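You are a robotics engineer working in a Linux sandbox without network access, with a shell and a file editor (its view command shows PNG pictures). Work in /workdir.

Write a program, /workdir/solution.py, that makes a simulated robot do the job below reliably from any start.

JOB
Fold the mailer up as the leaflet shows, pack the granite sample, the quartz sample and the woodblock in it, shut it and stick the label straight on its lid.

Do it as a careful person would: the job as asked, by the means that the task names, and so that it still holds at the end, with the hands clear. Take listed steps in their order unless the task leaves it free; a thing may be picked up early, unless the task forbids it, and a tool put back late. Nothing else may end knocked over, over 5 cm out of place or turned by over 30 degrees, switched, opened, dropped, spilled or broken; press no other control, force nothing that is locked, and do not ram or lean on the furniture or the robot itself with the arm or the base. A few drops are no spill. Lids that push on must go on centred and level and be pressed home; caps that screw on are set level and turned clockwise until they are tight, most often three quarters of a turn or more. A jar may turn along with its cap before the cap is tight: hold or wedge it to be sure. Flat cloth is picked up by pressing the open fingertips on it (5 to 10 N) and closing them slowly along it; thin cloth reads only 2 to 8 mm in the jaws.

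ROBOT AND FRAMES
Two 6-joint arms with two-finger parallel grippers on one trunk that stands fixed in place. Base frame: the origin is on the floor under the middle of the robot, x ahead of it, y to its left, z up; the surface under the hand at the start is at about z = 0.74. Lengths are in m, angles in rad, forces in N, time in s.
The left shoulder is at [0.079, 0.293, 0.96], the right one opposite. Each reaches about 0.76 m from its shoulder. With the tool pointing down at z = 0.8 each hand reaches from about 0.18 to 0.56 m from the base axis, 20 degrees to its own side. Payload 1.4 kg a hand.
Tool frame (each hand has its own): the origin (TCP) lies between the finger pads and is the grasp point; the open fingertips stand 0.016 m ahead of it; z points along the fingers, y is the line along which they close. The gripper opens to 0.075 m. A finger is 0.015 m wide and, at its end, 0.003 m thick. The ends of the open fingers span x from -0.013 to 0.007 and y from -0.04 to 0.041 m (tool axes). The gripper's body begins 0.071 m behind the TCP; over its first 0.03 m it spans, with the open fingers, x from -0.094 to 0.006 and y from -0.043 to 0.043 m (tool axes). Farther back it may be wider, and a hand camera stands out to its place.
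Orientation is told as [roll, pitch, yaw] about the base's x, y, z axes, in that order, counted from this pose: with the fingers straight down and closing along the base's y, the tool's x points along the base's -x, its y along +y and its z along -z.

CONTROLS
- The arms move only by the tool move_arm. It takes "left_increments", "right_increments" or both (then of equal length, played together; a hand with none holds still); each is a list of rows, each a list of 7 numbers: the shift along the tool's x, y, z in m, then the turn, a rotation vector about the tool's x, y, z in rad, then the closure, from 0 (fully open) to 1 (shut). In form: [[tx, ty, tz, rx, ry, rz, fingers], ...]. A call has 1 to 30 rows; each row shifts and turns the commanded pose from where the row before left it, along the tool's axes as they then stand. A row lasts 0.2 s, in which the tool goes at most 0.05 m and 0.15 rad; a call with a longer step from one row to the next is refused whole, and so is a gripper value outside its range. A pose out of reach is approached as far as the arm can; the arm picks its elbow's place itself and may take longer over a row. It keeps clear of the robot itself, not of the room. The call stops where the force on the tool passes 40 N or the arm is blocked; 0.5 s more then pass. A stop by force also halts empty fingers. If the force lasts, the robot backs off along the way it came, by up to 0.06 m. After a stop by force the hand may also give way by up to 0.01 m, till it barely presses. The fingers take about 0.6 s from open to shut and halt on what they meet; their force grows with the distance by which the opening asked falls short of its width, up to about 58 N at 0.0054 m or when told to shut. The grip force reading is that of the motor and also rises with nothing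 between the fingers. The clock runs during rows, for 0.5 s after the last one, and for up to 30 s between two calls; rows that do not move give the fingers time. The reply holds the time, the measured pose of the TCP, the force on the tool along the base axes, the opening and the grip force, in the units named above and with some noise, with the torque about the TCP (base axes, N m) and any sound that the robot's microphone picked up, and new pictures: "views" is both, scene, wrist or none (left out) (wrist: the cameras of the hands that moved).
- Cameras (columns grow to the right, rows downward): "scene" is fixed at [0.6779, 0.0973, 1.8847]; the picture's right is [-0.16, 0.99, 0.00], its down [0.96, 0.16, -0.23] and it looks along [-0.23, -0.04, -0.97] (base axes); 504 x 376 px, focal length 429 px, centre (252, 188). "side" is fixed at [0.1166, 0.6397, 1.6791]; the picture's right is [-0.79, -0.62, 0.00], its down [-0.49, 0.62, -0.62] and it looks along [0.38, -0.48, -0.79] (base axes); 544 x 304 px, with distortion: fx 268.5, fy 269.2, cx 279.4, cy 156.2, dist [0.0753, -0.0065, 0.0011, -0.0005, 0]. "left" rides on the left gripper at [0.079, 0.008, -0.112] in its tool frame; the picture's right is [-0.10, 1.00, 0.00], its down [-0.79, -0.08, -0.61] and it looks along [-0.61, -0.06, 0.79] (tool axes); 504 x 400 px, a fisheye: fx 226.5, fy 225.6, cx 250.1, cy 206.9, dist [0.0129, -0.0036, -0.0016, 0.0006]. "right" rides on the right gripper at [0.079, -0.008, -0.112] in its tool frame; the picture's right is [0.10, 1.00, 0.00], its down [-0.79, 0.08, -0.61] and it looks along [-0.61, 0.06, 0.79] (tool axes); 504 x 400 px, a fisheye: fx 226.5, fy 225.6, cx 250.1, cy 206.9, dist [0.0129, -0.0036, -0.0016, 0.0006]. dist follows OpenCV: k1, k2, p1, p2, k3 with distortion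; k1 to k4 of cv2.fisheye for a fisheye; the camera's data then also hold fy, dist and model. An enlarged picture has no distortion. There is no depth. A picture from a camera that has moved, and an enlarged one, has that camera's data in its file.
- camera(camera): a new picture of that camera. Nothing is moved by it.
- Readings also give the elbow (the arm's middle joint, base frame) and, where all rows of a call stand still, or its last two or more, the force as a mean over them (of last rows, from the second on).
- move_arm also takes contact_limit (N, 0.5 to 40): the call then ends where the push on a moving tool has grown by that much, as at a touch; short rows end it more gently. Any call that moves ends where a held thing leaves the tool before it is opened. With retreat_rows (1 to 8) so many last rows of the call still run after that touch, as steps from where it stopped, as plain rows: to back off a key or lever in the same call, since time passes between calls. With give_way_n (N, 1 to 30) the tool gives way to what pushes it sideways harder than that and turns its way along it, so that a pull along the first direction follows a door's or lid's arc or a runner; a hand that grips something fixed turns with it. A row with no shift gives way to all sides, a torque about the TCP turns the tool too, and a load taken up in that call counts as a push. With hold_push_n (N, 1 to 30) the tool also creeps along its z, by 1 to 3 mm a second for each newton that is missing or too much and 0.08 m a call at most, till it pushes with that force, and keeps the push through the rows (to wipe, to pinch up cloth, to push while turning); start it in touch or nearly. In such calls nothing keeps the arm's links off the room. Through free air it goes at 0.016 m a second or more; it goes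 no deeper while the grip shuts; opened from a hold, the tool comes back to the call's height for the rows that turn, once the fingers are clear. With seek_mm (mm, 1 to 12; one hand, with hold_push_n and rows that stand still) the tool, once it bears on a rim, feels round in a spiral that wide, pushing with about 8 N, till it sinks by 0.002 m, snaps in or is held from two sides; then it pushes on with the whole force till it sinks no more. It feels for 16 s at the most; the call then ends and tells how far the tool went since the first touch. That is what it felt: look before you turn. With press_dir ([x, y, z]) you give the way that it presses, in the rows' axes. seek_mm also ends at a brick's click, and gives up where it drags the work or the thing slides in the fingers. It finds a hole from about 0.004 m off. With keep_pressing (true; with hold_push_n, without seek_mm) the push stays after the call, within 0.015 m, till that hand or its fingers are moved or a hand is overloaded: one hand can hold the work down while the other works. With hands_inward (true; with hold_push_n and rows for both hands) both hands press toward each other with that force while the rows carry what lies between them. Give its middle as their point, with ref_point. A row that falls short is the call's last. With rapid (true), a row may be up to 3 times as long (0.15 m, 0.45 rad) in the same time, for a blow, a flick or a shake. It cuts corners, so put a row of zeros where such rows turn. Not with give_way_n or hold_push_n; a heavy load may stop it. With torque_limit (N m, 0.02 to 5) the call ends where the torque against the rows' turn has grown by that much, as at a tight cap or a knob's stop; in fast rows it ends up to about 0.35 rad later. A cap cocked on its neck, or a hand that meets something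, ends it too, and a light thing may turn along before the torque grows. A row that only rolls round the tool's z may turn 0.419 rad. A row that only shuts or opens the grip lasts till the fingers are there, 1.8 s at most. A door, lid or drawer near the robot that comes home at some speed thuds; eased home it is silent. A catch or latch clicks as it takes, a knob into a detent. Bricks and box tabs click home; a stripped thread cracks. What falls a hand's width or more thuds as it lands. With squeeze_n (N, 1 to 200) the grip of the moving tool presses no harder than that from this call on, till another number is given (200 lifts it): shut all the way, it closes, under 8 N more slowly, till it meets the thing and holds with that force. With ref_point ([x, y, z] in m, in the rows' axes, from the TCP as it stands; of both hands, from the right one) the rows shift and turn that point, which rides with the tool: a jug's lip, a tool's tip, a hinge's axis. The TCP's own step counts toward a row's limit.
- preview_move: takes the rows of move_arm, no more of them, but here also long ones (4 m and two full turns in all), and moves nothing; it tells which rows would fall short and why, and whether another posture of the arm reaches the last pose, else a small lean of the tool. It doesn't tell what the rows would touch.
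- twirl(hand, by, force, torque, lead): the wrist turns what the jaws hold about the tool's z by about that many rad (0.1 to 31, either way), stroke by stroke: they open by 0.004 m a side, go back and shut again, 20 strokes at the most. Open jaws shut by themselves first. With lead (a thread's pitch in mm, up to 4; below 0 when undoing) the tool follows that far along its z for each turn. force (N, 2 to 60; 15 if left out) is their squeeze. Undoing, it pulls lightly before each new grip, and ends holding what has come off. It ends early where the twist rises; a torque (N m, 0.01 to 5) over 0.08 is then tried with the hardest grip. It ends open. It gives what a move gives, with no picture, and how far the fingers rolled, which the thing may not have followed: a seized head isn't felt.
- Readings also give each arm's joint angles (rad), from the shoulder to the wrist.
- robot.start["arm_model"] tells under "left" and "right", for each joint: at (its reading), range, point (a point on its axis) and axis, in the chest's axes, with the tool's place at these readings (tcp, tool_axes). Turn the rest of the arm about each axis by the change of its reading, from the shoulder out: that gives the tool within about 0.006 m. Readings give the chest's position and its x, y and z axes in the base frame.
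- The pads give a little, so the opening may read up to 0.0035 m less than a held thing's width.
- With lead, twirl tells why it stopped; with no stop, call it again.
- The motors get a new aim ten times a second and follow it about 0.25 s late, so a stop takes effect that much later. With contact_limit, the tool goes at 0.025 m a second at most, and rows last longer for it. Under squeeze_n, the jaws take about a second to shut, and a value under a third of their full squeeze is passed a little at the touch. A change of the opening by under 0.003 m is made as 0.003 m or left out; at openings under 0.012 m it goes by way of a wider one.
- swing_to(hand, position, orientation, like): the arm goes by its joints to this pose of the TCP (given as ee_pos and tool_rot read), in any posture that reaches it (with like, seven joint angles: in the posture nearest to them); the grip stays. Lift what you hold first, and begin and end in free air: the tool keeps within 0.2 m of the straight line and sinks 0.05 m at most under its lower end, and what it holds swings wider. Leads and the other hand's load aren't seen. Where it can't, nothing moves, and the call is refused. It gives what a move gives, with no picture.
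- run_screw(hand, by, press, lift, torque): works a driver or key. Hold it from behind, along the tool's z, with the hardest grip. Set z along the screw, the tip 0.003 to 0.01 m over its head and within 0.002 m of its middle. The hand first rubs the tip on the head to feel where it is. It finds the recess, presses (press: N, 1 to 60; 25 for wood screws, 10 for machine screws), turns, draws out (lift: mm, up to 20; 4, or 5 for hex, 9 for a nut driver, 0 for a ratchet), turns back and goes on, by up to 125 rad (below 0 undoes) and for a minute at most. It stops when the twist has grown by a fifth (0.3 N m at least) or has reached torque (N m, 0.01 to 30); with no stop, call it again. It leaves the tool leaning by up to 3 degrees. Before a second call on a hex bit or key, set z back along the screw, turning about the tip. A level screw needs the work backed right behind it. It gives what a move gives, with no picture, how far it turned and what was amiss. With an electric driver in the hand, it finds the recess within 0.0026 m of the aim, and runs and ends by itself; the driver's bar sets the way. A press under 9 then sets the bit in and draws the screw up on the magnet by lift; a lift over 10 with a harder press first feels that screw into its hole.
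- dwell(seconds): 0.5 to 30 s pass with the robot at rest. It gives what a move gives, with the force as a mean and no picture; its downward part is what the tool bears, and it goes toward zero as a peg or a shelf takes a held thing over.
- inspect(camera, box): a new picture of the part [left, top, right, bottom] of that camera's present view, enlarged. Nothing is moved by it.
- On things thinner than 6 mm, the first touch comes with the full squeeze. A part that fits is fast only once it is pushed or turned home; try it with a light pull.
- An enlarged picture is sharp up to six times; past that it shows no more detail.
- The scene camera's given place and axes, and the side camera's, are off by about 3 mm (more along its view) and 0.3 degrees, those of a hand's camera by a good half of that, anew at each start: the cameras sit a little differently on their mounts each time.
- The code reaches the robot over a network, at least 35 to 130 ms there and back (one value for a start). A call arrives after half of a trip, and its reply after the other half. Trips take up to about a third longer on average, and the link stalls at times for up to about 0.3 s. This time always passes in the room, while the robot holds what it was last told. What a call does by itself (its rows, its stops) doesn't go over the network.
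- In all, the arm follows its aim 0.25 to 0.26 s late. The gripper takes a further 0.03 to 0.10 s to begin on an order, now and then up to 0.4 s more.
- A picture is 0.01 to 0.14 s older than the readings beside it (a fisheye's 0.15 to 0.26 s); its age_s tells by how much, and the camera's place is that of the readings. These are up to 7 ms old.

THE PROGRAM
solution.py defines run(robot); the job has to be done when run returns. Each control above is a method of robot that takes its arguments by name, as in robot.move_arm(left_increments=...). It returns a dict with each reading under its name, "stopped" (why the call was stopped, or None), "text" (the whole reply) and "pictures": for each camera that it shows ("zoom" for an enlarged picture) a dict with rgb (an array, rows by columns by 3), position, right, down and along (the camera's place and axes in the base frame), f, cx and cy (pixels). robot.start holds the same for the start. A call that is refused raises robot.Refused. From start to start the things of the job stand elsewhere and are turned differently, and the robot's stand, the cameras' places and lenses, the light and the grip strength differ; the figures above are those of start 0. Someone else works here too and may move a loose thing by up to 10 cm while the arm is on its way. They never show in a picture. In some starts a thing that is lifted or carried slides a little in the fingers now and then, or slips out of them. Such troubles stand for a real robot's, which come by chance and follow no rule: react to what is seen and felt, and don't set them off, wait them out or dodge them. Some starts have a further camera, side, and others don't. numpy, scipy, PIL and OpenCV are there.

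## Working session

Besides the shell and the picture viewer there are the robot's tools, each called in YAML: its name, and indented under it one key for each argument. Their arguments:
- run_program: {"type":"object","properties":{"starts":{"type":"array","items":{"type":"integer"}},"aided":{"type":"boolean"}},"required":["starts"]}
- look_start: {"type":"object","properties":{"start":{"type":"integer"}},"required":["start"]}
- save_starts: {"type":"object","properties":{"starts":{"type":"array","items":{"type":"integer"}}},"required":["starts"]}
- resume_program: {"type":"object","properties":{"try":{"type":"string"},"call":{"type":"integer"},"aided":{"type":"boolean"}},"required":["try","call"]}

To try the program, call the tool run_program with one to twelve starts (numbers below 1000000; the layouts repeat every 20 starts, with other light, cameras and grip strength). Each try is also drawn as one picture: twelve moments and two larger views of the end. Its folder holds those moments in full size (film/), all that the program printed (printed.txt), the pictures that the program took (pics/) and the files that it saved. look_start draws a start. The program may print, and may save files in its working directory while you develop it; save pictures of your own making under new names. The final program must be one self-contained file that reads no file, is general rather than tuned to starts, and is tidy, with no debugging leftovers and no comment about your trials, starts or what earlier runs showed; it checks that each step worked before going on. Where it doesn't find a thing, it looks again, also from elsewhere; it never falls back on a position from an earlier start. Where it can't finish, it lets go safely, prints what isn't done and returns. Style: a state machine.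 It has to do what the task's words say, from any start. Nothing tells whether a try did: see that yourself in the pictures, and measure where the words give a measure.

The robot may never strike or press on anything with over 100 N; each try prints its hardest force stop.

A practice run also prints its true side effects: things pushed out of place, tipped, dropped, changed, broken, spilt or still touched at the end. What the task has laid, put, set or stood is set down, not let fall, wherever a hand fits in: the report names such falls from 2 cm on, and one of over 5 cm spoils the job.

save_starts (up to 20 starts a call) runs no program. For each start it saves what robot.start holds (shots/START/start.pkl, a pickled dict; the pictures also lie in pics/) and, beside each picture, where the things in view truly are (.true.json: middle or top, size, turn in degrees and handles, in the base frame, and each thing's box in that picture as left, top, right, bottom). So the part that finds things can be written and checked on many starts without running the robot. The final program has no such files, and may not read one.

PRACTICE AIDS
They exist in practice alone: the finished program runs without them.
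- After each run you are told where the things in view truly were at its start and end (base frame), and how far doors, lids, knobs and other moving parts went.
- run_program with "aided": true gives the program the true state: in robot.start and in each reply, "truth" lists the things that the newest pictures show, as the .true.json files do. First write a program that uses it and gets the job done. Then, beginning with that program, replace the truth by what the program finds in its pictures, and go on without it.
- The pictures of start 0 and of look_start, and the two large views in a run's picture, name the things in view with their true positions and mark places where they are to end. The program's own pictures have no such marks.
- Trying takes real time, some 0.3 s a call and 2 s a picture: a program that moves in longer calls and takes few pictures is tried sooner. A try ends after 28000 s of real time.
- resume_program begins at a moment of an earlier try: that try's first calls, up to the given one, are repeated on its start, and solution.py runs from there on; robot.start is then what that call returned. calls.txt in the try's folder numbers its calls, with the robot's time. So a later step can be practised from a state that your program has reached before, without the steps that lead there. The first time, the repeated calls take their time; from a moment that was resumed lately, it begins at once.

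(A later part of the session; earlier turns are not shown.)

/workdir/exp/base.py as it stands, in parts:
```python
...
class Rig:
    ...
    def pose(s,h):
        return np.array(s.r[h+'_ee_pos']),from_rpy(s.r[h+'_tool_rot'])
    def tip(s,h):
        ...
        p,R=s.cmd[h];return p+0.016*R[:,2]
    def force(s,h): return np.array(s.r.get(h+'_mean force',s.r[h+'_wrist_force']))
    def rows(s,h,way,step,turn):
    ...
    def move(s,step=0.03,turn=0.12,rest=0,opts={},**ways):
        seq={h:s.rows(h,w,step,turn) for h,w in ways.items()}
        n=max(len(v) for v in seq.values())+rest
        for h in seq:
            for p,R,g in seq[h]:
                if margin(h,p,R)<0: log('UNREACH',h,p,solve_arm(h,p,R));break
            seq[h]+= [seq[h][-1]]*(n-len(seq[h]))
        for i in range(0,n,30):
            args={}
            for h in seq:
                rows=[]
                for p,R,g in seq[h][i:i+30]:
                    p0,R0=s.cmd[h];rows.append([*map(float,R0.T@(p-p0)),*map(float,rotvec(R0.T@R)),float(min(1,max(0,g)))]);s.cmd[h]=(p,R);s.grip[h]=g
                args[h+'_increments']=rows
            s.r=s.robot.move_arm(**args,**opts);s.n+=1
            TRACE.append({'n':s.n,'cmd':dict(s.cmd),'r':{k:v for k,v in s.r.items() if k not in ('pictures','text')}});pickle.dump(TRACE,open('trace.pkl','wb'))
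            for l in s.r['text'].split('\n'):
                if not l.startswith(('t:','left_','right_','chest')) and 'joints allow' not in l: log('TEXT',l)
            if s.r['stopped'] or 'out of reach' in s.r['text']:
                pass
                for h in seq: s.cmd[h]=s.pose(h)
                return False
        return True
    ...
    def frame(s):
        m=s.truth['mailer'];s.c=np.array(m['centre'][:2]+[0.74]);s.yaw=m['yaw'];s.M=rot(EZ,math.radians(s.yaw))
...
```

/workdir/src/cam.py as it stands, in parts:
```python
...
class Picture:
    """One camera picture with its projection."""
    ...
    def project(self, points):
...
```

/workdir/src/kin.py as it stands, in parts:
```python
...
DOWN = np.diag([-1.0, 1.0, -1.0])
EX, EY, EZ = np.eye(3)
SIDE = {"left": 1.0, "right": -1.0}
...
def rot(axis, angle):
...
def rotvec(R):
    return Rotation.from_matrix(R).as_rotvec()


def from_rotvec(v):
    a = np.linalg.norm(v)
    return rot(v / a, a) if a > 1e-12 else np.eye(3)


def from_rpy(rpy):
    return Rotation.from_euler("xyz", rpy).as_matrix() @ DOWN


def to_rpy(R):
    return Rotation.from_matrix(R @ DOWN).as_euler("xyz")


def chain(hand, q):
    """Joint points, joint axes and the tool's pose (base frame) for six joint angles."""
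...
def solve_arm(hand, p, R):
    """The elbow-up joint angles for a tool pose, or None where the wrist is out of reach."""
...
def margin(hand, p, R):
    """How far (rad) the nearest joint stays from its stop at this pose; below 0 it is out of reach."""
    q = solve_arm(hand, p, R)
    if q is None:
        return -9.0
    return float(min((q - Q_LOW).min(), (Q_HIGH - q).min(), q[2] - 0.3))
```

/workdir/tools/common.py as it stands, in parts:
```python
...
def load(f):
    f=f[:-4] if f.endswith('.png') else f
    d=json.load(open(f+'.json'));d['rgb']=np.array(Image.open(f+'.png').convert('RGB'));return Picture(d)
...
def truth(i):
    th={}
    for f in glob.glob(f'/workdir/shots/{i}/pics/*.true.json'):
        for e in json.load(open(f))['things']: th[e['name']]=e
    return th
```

```bash
cd /workdir
cat > src/body.py <<'EOF'
from scipy.spatial import cKDTree

TIP = 0.016
FINGER = np.array([[0, -5, 2.5], [20, -23, 7], [30, -33, 9], [52, -54, 19], [68, -94, 26], [80, -94, 27]]) * 1e-3


def hand_cloud(opening, pitch=0.008):
    """Points on the hand's skin in the tool's frame."""
    pts = []
    for h in np.r_[0, 0.004, np.arange(0.008, 0.081, pitch)]:
        x0, t = np.interp(h, FINGER[:, 0], FINGER[:, 1]), np.interp(h, FINGER[:, 0], FINGER[:, 2])
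        for x in np.linspace(x0, 0.007, int((0.007 - x0) / pitch) + 2):
            pts += [(x, s * (opening / 2 + y), h) for s in (-1, 1) for y in (0, t / 2, t)]
    pts += [(x, y, h) for x in np.linspace(-0.096, 0.007, 11) for y in np.linspace(-0.043, 0.043, 9) for h in (0.08, 0.105)]
    pts += [(-0.044 + 0.029 * math.cos(a), 0.029 * math.sin(a), h)
            for a in np.linspace(0, 6.28, 16) for h in np.arange(0.11, 0.17, 0.011)]
    pts += [(-0.093, y, 0.126) for y in (-0.016, 0, 0.016)]
    pts += [(x, 0, 0.138) for x in np.arange(-0.01, 0.08, 0.01)]
    pts += [(0.088 + a, y, 0.138 + b) for a, b in ((0.016, 0), (0, 0.016), (-0.016, 0), (0, -0.016)) for y in (-0.019, 0, 0.019)]
    pts = np.array(pts)
    pts[:, 2] = TIP - pts[:, 2]
    return pts


def arm_balls(hand, q):
    """Centres and radii of balls that cover the arm from its shoulder to its wrist."""
    P, A, _, _ = chain(hand, q)
    balls = []
    for a, b, r in ((P[1], P[2], 0.045), (P[2], P[3], 0.045), (P[3], P[4], 0.045)):
        balls += [(*(a + (b - a) * k), r) for k in np.linspace(0, 1, int(np.linalg.norm(b - a) / 0.03) + 2)]
    balls += [(*(P[4] + A[4] * SIDE[hand] * k), 0.037) for k in (0.03, 0.06)]
    return np.array(balls)
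EOF
cat > tools/dry.py <<'EOF'
"""dry run: python3 tools/dry.py start [file] ; reports joint margins, hand-hand gap, table gap"""
exec(open('/workdir/tools/common.py').read());exec(open('/workdir/src/body.py').read())
import functools
@functools.lru_cache(None)
def cloud(w): return hand_cloud(w*0.001)
def gaps(st):
    C={};B={};out={}
    for h,(p,R,w) in st.items():
        C[h]=cloud(int(round(w*200))*5)@R.T+p;q=solve_arm(h,p,R);out['m'+h[0]]=margin(h,p,R)
        B[h]=arm_balls(h,q) if q is not None else np.array([[0,0,5.,0]])
        out['cam'+h[0]]=C[h][-12:,2].min()-0.74
        allp=np.r_[np.c_[C[h],np.zeros(len(C[h]))],B[h][8:]]
        d=np.maximum(np.abs(allp[:,:3]-[0.0,0,0.865])-[0.13,0.39,0.025],0);out['body'+h[0]]=(np.linalg.norm(d,axis=1)-allp[:,3]).min()
    d=cKDTree(C['left']).query(C['right'])[0].min()
    for a,b in (('left','right'),('right','left')):
        d=min(d,(cKDTree(C[a]).query(B[b][:,:3])[0]-B[b][:,3]).min())
    d=min(d,(np.linalg.norm(B['left'][:,None,:3]-B['right'][None,:,:3],axis=2)-B['left'][:,None,3]-B['right'][None,:,3]).min())
    out['hh']=d
    return out
class Fake:
    class Refused(Exception): pass
    def __init__(s,i,start=None):
        s.start=start or pickle.load(open(f'/workdir/shots/{i%20}/start.pkl','rb'))
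        if 'truth' not in s.start: s.start['truth']=list(truth(i%20).values())
        s.st={h:(np.array(s.start[h+'_ee_pos']),from_rpy(s.start[h+'_tool_rot']),s.start[h+'_width']) for h in SIDE};s.t=0;s.n=0;s.quiet=False
        s.pics=pickle.load(open(f'/workdir/shots/{i%20}/start.pkl','rb'))['pictures']
    def reply(s):
        r={'stopped':None,'text':'t: 0','t':s.t,'truth':s.start['truth'],'pictures':dict(s.pics,zoom=s.pics['scene'])}
        for h,(p,R,w) in s.st.items():
            q=solve_arm(h,p,R)
            r.update({h+'_ee_pos':list(p),h+'_tool_rot':list(to_rpy(R)),h+'_width':w,h+'_wrist_force':[0,0,0],h+'_finger_force':0,h+'_joint angles':list(np.insert(q if q is not None else np.zeros(6),2,0))})
        return r
    def move_arm(s,left_increments=None,right_increments=None,**k):
        s.n+=1;rows={'left':left_increments,'right':right_increments};n=len(left_increments or right_increments);worst={}
        assert n<=30
        for i in range(n):
            for h,r in rows.items():
                if r:
                    p,R,w=s.st[h];x=np.array(r[i]);assert np.linalg.norm(x[:3])<=0.05 and np.linalg.norm(x[3:6])<=0.15,x
                    s.st[h]=(p+R@x[:3],R@from_rotvec(x[3:6]),0.075*(1-x[6]))
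            for key,v in gaps(s.st).items(): worst[key]=min(worst.get(key,9),v)
        s.t+=0.2*n+0.6
        lim={'m':0.06,'c':0.025,'b':0.02,'h':0.02}
        bad={k:round(float(v),3) for k,v in worst.items() if v<lim[k[0]]}
        if bad: print('call',s.n,'t %.1f'%s.t,bad)
        return s.reply()
    def camera(s,**k): s.n+=1;return s.reply()
    inspect=camera
    def dwell(s,seconds): s.n+=1;s.t+=seconds;return s.reply()
if __name__=='__main__':
    import warnings;warnings.simplefilter('ignore')
    src=open('/workdir/solution.py').read();os.makedirs('/tmp/dry',exist_ok=True);os.chdir('/tmp/dry')
    for i in sys.argv[1:]:
        ns={};exec(src,ns);f=Fake(int(i));print('start',i);ns['run'](f);print('  end t=%.0f calls %d'%(f.t,f.n))
EOF
cat src/kin.py src/cam.py exp/base.py exp/e6.py > solution.py; python3 tools/dry.py 2 12 17
python3 - <<'EOF'
exec(open('/workdir/tools/dry.py').read().split('if __name__')[0])
A=[];Y=[]
for d in sorted(glob.glob('/workdir/runs/008*')):
    for e in pickle.load(open(d+'/trace.pkl','rb')):
        r=e['r'];st={h:(np.array(r[h+'_ee_pos']),from_rpy(r[h+'_tool_rot']),r[h+'_width']) for h in SIDE}
        if e['n']in(3,11,13): print(d[-7:],e['n'],round(gaps(st)['hh'],4))
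        for h in SIDE:
            q=np.delete(r[h+'_joint angles'],2);P,Ax,p,R=chain(h,q);qc=solve_arm(h,*e['cmd'][h])
            F=np.array(r.get(h+'_mean force',r[h+'_wrist_force']));T=np.array(r[h+'_ft_torque'])
            if np.linalg.norm(F)>2.5 and e['n']in(1,3):
                tau=np.cross(Ax,p-P)@F+Ax@T;print(h,F,T,'\n   dq',(q-qc),'tau',tau)
EOF
```

```text
start 2
call 1 t 6.4 {'hh': 0.002}
call 3 t 8.6 {'hh': 0.001}
call 5 t 10.2 {'hh': 0.001}
call 7 t 11.6 {'hh': 0.002}
call 9 t 13.2 {'hh': 0.003}
call 11 t 15.4 {'hh': 0.002}
call 13 t 17.4 {'hh': 0.002}
call 15 t 19.0 {'hh': 0.002}
  end t=19 calls 16
start 12
call 13 t 19.6 {'hh': -0.005}
call 15 t 21.2 {'hh': -0.005}
  end t=21 calls 16
start 17
call 1 t 6.2 {'hh': 0.001}
call 3 t 8.4 {'hh': -0.003}
call 5 t 10.0 {'hh': -0.005}
call 7 t 11.4 {'hh': -0.006}
call 9 t 13.0 {'hh': -0.007}
call 11 t 15.2 {'hh': -0.016}
call 13 t 17.2 {'hh': -0.022}
call 15 t 18.8 {'hh': -0.022}
  end t=19 calls 16
right [-3.87 -2.91  9.71] [-0.08 -0.28 -0.07] 
   dq [ 0.0033 -0.0548 -0.0142  0.0625  0.0016  0.0107] tau [ 0.2067 -3.8928 -1.0472  0.7411  0.0581  0.1398]
start12 3 0.0714
right [-4.21 -2.46  9.72] [-0.06 -0.31 -0.1 ] 
   dq [ 0.0033 -0.0548 -0.0142  0.0625  0.0016  0.0107] tau [ 0.4591 -3.9431 -1.1024  0.6931 -0.0246  0.1724]
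start12 11 0.0439
start12 13 0.0013
left [-2.63  2.48  9.01] [ 0.02  0.34 -0.08] 
   dq [-0.0035 -0.0527 -0.0077  0.055  -0.007   0.008 ] tau [-0.4439 -3.0501 -0.6442  0.8819 -0.1741  0.1827]
start17 3 0.0026
left [-2.3  2.3  9.1] [ 0.01  0.37 -0.07] 
   dq [-0.0035 -0.0527 -0.0077  0.055  -0.007   0.008 ] tau [-0.444  -3.1423 -0.7802  0.8133 -0.2     0.1909]
start17 11 0.0026
start17 13 0.0027
left [-6.99  4.03 19.91] [ 0.15 -0.01  0.  ] 
   dq [-0.0011 -0.0727 -0.0144  0.0834  0.0051 -0.0017] tau [-0.3351 -5.4287 -0.8933  0.8895 -0.0038  0.1032]
_start2 3 0.0015
left [-6.67  3.51 19.32] [ 0.16 -0.04  0.03] 
   dq [-0.0011 -0.0727 -0.0144  0.0834  0.0051 -0.0007] tau [-0.2338 -5.3411 -0.9965  0.781  -0.0249  0.1196]
right [-2.71 -1.42  1.99] [-0.05  0.1  -0.02] 
   dq [ 0.0118 -0.0132  0.0101  0.0419 -0.0139  0.0144] tau [ 0.3852 -0.128   0.7604  0.7476 -0.1491  0.1367]
_start2 11 0.0015
_start2 13 0.0032
```

```bash
cd /workdir
cat >> src/kin.py <<'EOF'


STIFFNESS = np.array([80.0, 80.0, 80.0, 10.0, 10.0, 10.0])


def pushed(hand, p, R, point, force):
    """The pose to command so that the soft arm, standing at (p, R), bears on `point` with `force`."""
    q = solve_arm(hand, p, R)
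    if q is None or not np.any(force):
        return p, R
    P, A, _, _ = chain(hand, q)
    _, _, p, R = chain(hand, q + np.cross(A, point - P) @ force / STIFFNESS)
    return p, R
EOF
cat > exp/base.py <<'EOF'
import json,pickle
TRACE=[]
np.set_printoptions(precision=4,suppress=True,linewidth=200)
LOG=open('log.txt','w')
def log(*a): print(*a,file=LOG,flush=True)
def pitch_tool(heading, tilt=0.0, lean=0.0):
    return rot(EZ,math.radians(heading))@rot(EY,-math.radians(tilt))@rot(EX,math.radians(lean))@DOWN
def cs(a): return math.cos(math.radians(a)),math.sin(math.radians(a))
class Rig:
    """waypoint: dict(p=contact point, R, w=opening, f=force, k=-1/0/1 which pad, v=step)"""
    def __init__(s,robot):
        s.robot=robot;s.r=robot.start
        s.cmd={h:s.pose(h) for h in SIDE}
        s.aim={h:dict(p=s.cmd[h][0]+0.016*s.cmd[h][1][:,2],R=s.cmd[h][1],w=s.r[h+'_width'],f=np.zeros(3),k=0) for h in SIDE}
        s.n=0
    def pose(s,h): return np.array(s.r[h+'_ee_pos']),from_rpy(s.r[h+'_tool_rot'])
    def off(s,a): return np.array([0,a['k']*a['w']/2,0.016])
    def tip(s,h):
        p,R=s.pose(h);return p+R@s.off(s.aim[h])
    def force(s,h): return np.array(s.r.get(h+'_mean force',s.r[h+'_wrist_force']))
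    def command(s,h,a): return pushed(h,a['p']-a['R']@s.off(a),a['R'],a['p'],a['f'])
    def rows(s,h,way,step,turn):
        a=s.aim[h];out=[]
        for w in way:
            b={**a,**w};b.pop('v',None);b['p']=np.array(b['p'],float);b['f']=np.array(b['f'],float)
            if b['k']!=a['k']:
                a2={**a,'k':b['k']};a2['p']=a['p']+a['R']@(s.off(a2)-s.off(a));a=a2
            rv=rotvec(a['R'].T@b['R']);(p0,R0),(p1,R1)=s.command(h,a),s.command(h,b)
            n=max(1,w.get('n',1),math.ceil(max(np.linalg.norm(b['p']-a['p'])/w.get('v',step),np.linalg.norm(p1-p0)/max(0.012,w.get('v',step)),np.linalg.norm(rotvec(R0.T@R1))/turn,abs(b['w']-a['w'])/0.03)))
            b.pop('n',None)
            for i in range(1,n+1):
                t=i/n;m={key:a[key]+(b[key]-a[key])*t for key in 'pwf'};m['R']=a['R']@from_rotvec(rv*t);m['k']=b['k'];out.append(m)
            a=b
        return out
    def move(s,step=0.035,turn=0.12,rest=0,opts={},**ways):
        seq={h:s.rows(h,w,step,turn) for h,w in ways.items()}
        n=max(len(v) for v in seq.values())+rest
        for h in seq: seq[h]+= [seq[h][-1]]*(n-len(seq[h]))
        for i in range(0,n,30):
            args={}
            for h in seq:
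                rows=[]
                for a in seq[h][i:i+30]:
                    p,R=s.command(h,a)
                    p0,R0=s.cmd[h];rows.append([*map(float,R0.T@(p-p0)),*map(float,rotvec(R0.T@R)),float(min(1,max(0,1-a['w']/0.075)))]);s.cmd[h]=(p,R);s.aim[h]=a
                args[h+'_increments']=rows
            s.r=s.robot.move_arm(**args,**opts);s.n+=1
            TRACE.append({'n':s.n,'cmd':dict(s.cmd),'aim':dict(s.aim),'r':{k:v for k,v in s.r.items() if k not in ('pictures','text')}});pickle.dump(TRACE,open('trace.pkl','wb'))
            for l in s.r['text'].split('\n'):
                if not l.startswith(('t:','left_','right_','chest')) and 'joints allow' not in l: log('TEXT',l)
            if s.r['stopped'] or 'out of reach' in s.r['text']:
                for h in seq:
                    s.cmd[h]=s.pose(h);s.aim[h]={**s.aim[h],'p':s.tip(h),'R':s.cmd[h][1],'f':np.zeros(3)}
                return False
        return True
    def pic(s,c):
        r=s.robot.camera(camera=c);s.n+=1;s.truth={e['name']:e for e in r.get('truth',[])};return Picture(r['pictures'][c])
    def zoom(s,p,half,c='scene'):
        if not hasattr(s,'fixed'): s.fixed={}
        if c not in s.fixed: s.fixed[c]=Picture(s.robot.start['pictures'][c]) if c in s.robot.start.get('pictures',{}) else s.pic(c)
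        pic=s.fixed[c]
        u,v=pic.project(p);k=half*pic.f[0]/np.linalg.norm(p-pic.position)
        H,W=pic.rgb.shape[:2]
        r=s.robot.inspect(camera=c,box=[int(max(0,u-k*1.34)),int(max(0,v-k)),int(min(W,u+k*1.34)),int(min(H,v+k))]);s.n+=1
        s.truth={e['name']:e for e in r.get('truth',[])};return Picture(r['pictures']['zoom'])
    def angles(s,tag=''):
        m=s.truth.get('mailer',{'centre':[0,0,0],'yaw':0})
        log('    ',tag,np.round(s.M.T@(np.array(m['centre'])-s.c)*1000),m['yaw']-s.yaw,m.get('tilt'),{''.join(w[0] for w in n.split()[1:]):e['now'] for n,e in s.truth.items() if abs(e.get('now',0))>0.25})
    def frame(s):
        m=s.truth['mailer'];s.c=np.array(m['centre'][:2]+[0.74]);s.yaw=m['yaw'];s.M=rot(EZ,math.radians(s.yaw))
    def at(s,u,v,w): return s.c+s.M@np.array([u,v,w])*0.001
    def F(s,u,v,w): return s.M@np.array([u,v,w],float)
    def say(s,tag,h): log(tag,'#%d t=%.1f'%(s.n,s.r['t']),h[0],'aim',np.round(s.M.T@(s.aim[h]['p']-s.c)*1000),'is',np.round(s.M.T@(s.tip(h)-s.c)*1000,1),'F',np.round(-s.M.T@s.force(h),1),'w',s.r[h+'_width'])
    def look(s,tag,h): s.say(tag,h);s.pic(h);s.angles()
EOF
cat > exp/e7.py <<'EOF'
def run(robot):
    g=Rig(robot)
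    g.truth={e['name']:e for e in robot.start['truth']};g.frame()
    H=g.yaw+90
    if abs(g.yaw+70)<2:
        h,o='right','left';RO=pitch_tool(H-90,30);hold=(-65,52);N=7;T=2
        R=pitch_tool(H+90,20,-8);L=63;inw=g.M[:,1];hinge=g.at(55,-59,1.5);rr=45
    elif abs(g.yaw+74)<2:
        h,o='left','right';RO=pitch_tool(H+90,30);hold=(70,0);R=pitch_tool(H,0,-8);L=131.5;inw=g.M[:,0];hinge=g.at(-103,0,1.5);N=3;T=0.5;rr=45
    else:
        h,o='left','right';RO=pitch_tool(H+90,30);hold=(70,-40);R=pitch_tool(H,0,-8);L=55;inw=g.M[:,0];hinge=g.at(-100,-86,1.5);N=4;T=0.5;rr=38
    k=-np.sign(R[:,1]@inw);Z=np.zeros(3)
    def P(d,z): return hinge-inw*d*0.001+EZ*(z-1.5)*0.001
    def arc(a,r,dz=0): c,s=cs(a);return P(r*c,1.5+r*s+dz)
    def frc(a,n,t): c,s=cs(a);return inw*(n*c+t*s)+EZ*(-n*s+t*c)
    g.move(**{o:[dict(p=g.at(*hold,150),R=RO,w=0.075),dict(p=g.at(*hold,15)),dict(p=g.at(*hold,2),v=0.004),dict(f=[0,0,-16],n=3)],
              h:[dict(p=P(L+7,150),R=R,w=0.075,k=k),dict(p=P(L+7,15)),dict(p=P(L+7,0),v=0.004),dict(f=[0,0,-2])]},rest=2)
    g.say('hold',o);g.say('down',h)
    g.move(**{h:[dict(p=P(L,0),f=frc(0,N,-1.5),n=4)]},rest=2);g.say('edge',h)
    top=14 if L>100 else 36
    g.move(**{h:[dict(p=arc(a,L,-1.5),f=frc(a*(1.6 if L>100 else 1),N,T),n=2) for a in np.linspace(0,top,7)]},rest=2);g.look('lift',h)
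    g.move(**{h:[dict(p=arc(top,L+10,-3),f=Z,n=3)]});g.look('free',h)
    g.move(**{h:[dict(p=P(L+10,2)),dict(p=P(L-8,2),v=0.01)]+([dict(p=P(110,25)),dict(p=P(60,30))] if L>100 else [dict(p=arc(25,rr+5),v=0.01)])});g.look('under',h)
    for top in [90,125]:
        g.move(**{h:[dict(p=arc(a,rr),f=frc(a,0,T*min(1,a/60))) for a in np.linspace(40,top,8)]},step=0.012,rest=2);g.look('held',h)
        g.move(**{h:[dict(p=arc(a,rr+(15 if a<50 else 0)),f=Z) for a in np.linspace(top,20,5)]},step=0.03);g.look('free',h)
    robot.dwell(seconds=8);g.n+=1;g.look('later',h)
EOF
cat src/kin.py src/cam.py exp/base.py exp/e7.py > solution.py; python3 tools/dry.py 2 12 17
```

```text
start 2
  end t=33 calls 18
start 12
call 1 t 6.4 {'camr': 0.023}
call 2 t 8.2 {'camr': 0.023}
call 3 t 12.0 {'camr': 0.023}
call 5 t 13.2 {'camr': 0.023}
call 7 t 15.0 {'camr': 0.023}
call 9 t 18.0 {'camr': 0.023}
call 11 t 19.6 {'camr': 0.023}
call 13 t 22.6 {'camr': 0.023}
call 15 t 24.2 {'camr': 0.023}
  end t=32 calls 18
start 17
  end t=31 calls 18
```

```bash
cd /workdir; ls; ls runs | tail -20
```

```text
exp
pics
runs
shots
solution.py
src
start0
tools
view
002_start4
003_start2
004_start2
005_start2
006_start12
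006_start17
006_start2
007_start12
007_start2
007_start8
008_start12
008_start17
008_start2
```

```bash
cd /workdir; cat exp/base.py; cat exp/e7.py
```

```text
import json,pickle
TRACE=[]
np.set_printoptions(precision=4,suppress=True,linewidth=200)
LOG=open('log.txt','w')
def log(*a): print(*a,file=LOG,flush=True)
def pitch_tool(heading, tilt=0.0, lean=0.0):
    return rot(EZ,math.radians(heading))@rot(EY,-math.radians(tilt))@rot(EX,math.radians(lean))@DOWN
def cs(a): return math.cos(math.radians(a)),math.sin(math.radians(a))
class Rig:
    """waypoint: dict(p=contact point, R, w=opening, f=force, k=-1/0/1 which pad, v=step)"""
    def __init__(s,robot):
        s.robot=robot;s.r=robot.start
        s.cmd={h:s.pose(h) for h in SIDE}
        s.aim={h:dict(p=s.cmd[h][0]+0.016*s.cmd[h][1][:,2],R=s.cmd[h][1],w=s.r[h+'_width'],f=np.zeros(3),k=0) for h in SIDE}
        s.n=0
    def pose(s,h): return np.array(s.r[h+'_ee_pos']),from_rpy(s.r[h+'_tool_rot'])
    def off(s,a): return np.array([0,a['k']*a['w']/2,0.016])
    def tip(s,h):
        p,R=s.pose(h);return p+R@s.off(s.aim[h])
    def force(s,h): return np.array(s.r.get(h+'_mean force',s.r[h+'_wrist_force']))
    def command(s,h,a): return pushed(h,a['p']-a['R']@s.off(a),a['R'],a['p'],a['f'])
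    def rows(s,h,way,step,turn):
        a=s.aim[h];out=[]
        for w in way:
            b={**a,**w};b.pop('v',None);b['p']=np.array(b['p'],float);b['f']=np.array(b['f'],float)
            if b['k']!=a['k']:
                a2={**a,'k':b['k']};a2['p']=a['p']+a['R']@(s.off(a2)-s.off(a));a=a2
            rv=rotvec(a['R'].T@b['R']);(p0,R0),(p1,R1)=s.command(h,a),s.command(h,b)
            n=max(1,w.get('n',1),math.ceil(max(np.linalg.norm(b['p']-a['p'])/w.get('v',step),np.linalg.norm(p1-p0)/max(0.012,w.get('v',step)),np.linalg.norm(rotvec(R0.T@R1))/turn,abs(b['w']-a['w'])/0.03)))
            b.pop('n',None)
            for i in range(1,n+1):
                t=i/n;m={key:a[key]+(b[key]-a[key])*t for key in 'pwf'};m['R']=a['R']@from_rotvec(rv*t);m['k']=b['k'];out.append(m)
            a=b
        return out
    def move(s,step=0.035,turn=0.12,rest=0,opts={},**ways):
        seq={h:s.rows(h,w,step,turn) for h,w in ways.items()}
        n=max(len(v) for v in seq.values())+rest
        for h in seq: seq[h]+= [seq[h][-1]]*(n-len(seq[h]))
        for i in range(0,n,30):
            args={}
            for h in seq:
                rows=[]
                for a in seq[h][i:i+30]:
                    p,R=s.command(h,a)
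                    p0,R0=s.cmd[h];rows.append([*map(float,R0.T@(p-p0)),*map(float,rotvec(R0.T@R)),float(min(1,max(0,1-a['w']/0.075)))]);s.cmd[h]=(p,R);s.aim[h]=a
                args[h+'_increments']=rows
            s.r=s.robot.move_arm(**args,**opts);s.n+=1
            TRACE.append({'n':s.n,'cmd':dict(s.cmd),'aim':dict(s.aim),'r':{k:v for k,v in s.r.items() if k not in ('pictures','text')}});pickle.dump(TRACE,open('trace.pkl','wb'))
            for l in s.r['text'].split('\n'):
                if not l.startswith(('t:','left_','right_','chest')) and 'joints allow' not in l: log('TEXT',l)
            if s.r['stopped'] or 'out of reach' in s.r['text']:
                for h in seq:
                    s.cmd[h]=s.pose(h);s.aim[h]={**s.aim[h],'p':s.tip(h),'R':s.cmd[h][1],'f':np.zeros(3)}
                return False
        return True
    def pic(s,c):
        r=s.robot.camera(camera=c);s.n+=1;s.truth={e['name']:e for e in r.get('truth',[])};return Picture(r['pictures'][c])
    def zoom(s,p,half,c='scene'):
        if not hasattr(s,'fixed'): s.fixed={}
        if c not in s.fixed: s.fixed[c]=Picture(s.robot.start['pictures'][c]) if c in s.robot.start.get('pictures',{}) else s.pic(c)
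        pic=s.fixed[c]
        u,v=pic.project(p);k=half*pic.f[0]/np.linalg.norm(p-pic.position)
        H,W=pic.rgb.shape[:2]
        r=s.robot.inspect(camera=c,box=[int(max(0,u-k*1.34)),int(max(0,v-k)),int(min(W,u+k*1.34)),int(min(H,v+k))]);s.n+=1
        s.truth={e['name']:e for e in r.get('truth',[])};return Picture(r['pictures']['zoom'])
    def angles(s,tag=''):
        m=s.truth.get('mailer',{'centre':[0,0,0],'yaw':0})
        log('    ',tag,np.round(s.M.T@(np.array(m['centre'])-s.c)*1000),m['yaw']-s.yaw,m.get('tilt'),{''.join(w[0] for w in n.split()[1:]):e['now'] for n,e in s.truth.items() if abs(e.get('now',0))>0.25})
    def frame(s):
        m=s.truth['mailer'];s.c=np.array(m['centre'][:2]+[0.74]);s.yaw=m['yaw'];s.M=rot(EZ,math.radians(s.yaw))
    def at(s,u,v,w): return s.c+s.M@np.array([u,v,w])*0.001
    def F(s,u,v,w): return s.M@np.array([u,v,w],float)
    def say(s,tag,h): log(tag,'#%d t=%.1f'%(s.n,s.r['t']),h[0],'aim',np.round(s.M.T@(s.aim[h]['p']-s.c)*1000),'is',np.round(s.M.T@(s.tip(h)-s.c)*1000,1),'F',np.round(-s.M.T@s.force(h),1),'w',s.r[h+'_width'])
    def look(s,tag,h): s.say(tag,h);s.pic(h);s.angles()
def run(robot):
    g=Rig(robot)
    g.truth={e['name']:e for e in robot.start['truth']};g.frame()
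    H=g.yaw+90
    if abs(g.yaw+70)<2:
        h,o='right','left';RO=pitch_tool(H-90,30);hold=(-65,52);N=7;T=2
        R=pitch_tool(H+90,20,-8);L=63;inw=g.M[:,1];hinge=g.at(55,-59,1.5);rr=45
    elif abs(g.yaw+74)<2:
        h,o='left','right';RO=pitch_tool(H+90,30);hold=(70,0);R=pitch_tool(H,0,-8);L=131.5;inw=g.M[:,0];hinge=g.at(-103,0,1.5);N=3;T=0.5;rr=45
    else:
        h,o='left','right';RO=pitch_tool(H+90,30);hold=(70,-40);R=pitch_tool(H,0,-8);L=55;inw=g.M[:,0];hinge=g.at(-100,-86,1.5);N=4;T=0.5;rr=38
    k=-np.sign(R[:,1]@inw);Z=np.zeros(3)
    def P(d,z): return hinge-inw*d*0.001+EZ*(z-1.5)*0.001
    def arc(a,r,dz=0): c,s=cs(a);return P(r*c,1.5+r*s+dz)
    def frc(a,n,t): c,s=cs(a);return inw*(n*c+t*s)+EZ*(-n*s+t*c)
    g.move(**{o:[dict(p=g.at(*hold,150),R=RO,w=0.075),dict(p=g.at(*hold,15)),dict(p=g.at(*hold,2),v=0.004),dict(f=[0,0,-16],n=3)],
              h:[dict(p=P(L+7,150),R=R,w=0.075,k=k),dict(p=P(L+7,15)),dict(p=P(L+7,0),v=0.004),dict(f=[0,0,-2])]},rest=2)
    g.say('hold',o);g.say('down',h)
    g.move(**{h:[dict(p=P(L,0),f=frc(0,N,-1.5),n=4)]},rest=2);g.say('edge',h)
    top=14 if L>100 else 36
    g.move(**{h:[dict(p=arc(a,L,-1.5),f=frc(a*(1.6 if L>100 else 1),N,T),n=2) for a in np.linspace(0,top,7)]},rest=2);g.look('lift',h)
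    g.move(**{h:[dict(p=arc(top,L+10,-3),f=Z,n=3)]});g.look('free',h)
    g.move(**{h:[dict(p=P(L+10,2)),dict(p=P(L-8,2),v=0.01)]+([dict(p=P(110,25)),dict(p=P(60,30))] if L>100 else [dict(p=arc(25,rr+5),v=0.01)])});g.look('under',h)
    for top in [90,125]:
        g.move(**{h:[dict(p=arc(a,rr),f=frc(a,0,T*min(1,a/60))) for a in np.linspace(40,top,8)]},step=0.012,rest=2);g.look('held',h)
        g.move(**{h:[dict(p=arc(a,rr+(15 if a<50 else 0)),f=Z) for a in np.linspace(top,20,5)]},step=0.03);g.look('free',h)
    robot.dwell(seconds=8);g.n+=1;g.look('later',h)
```

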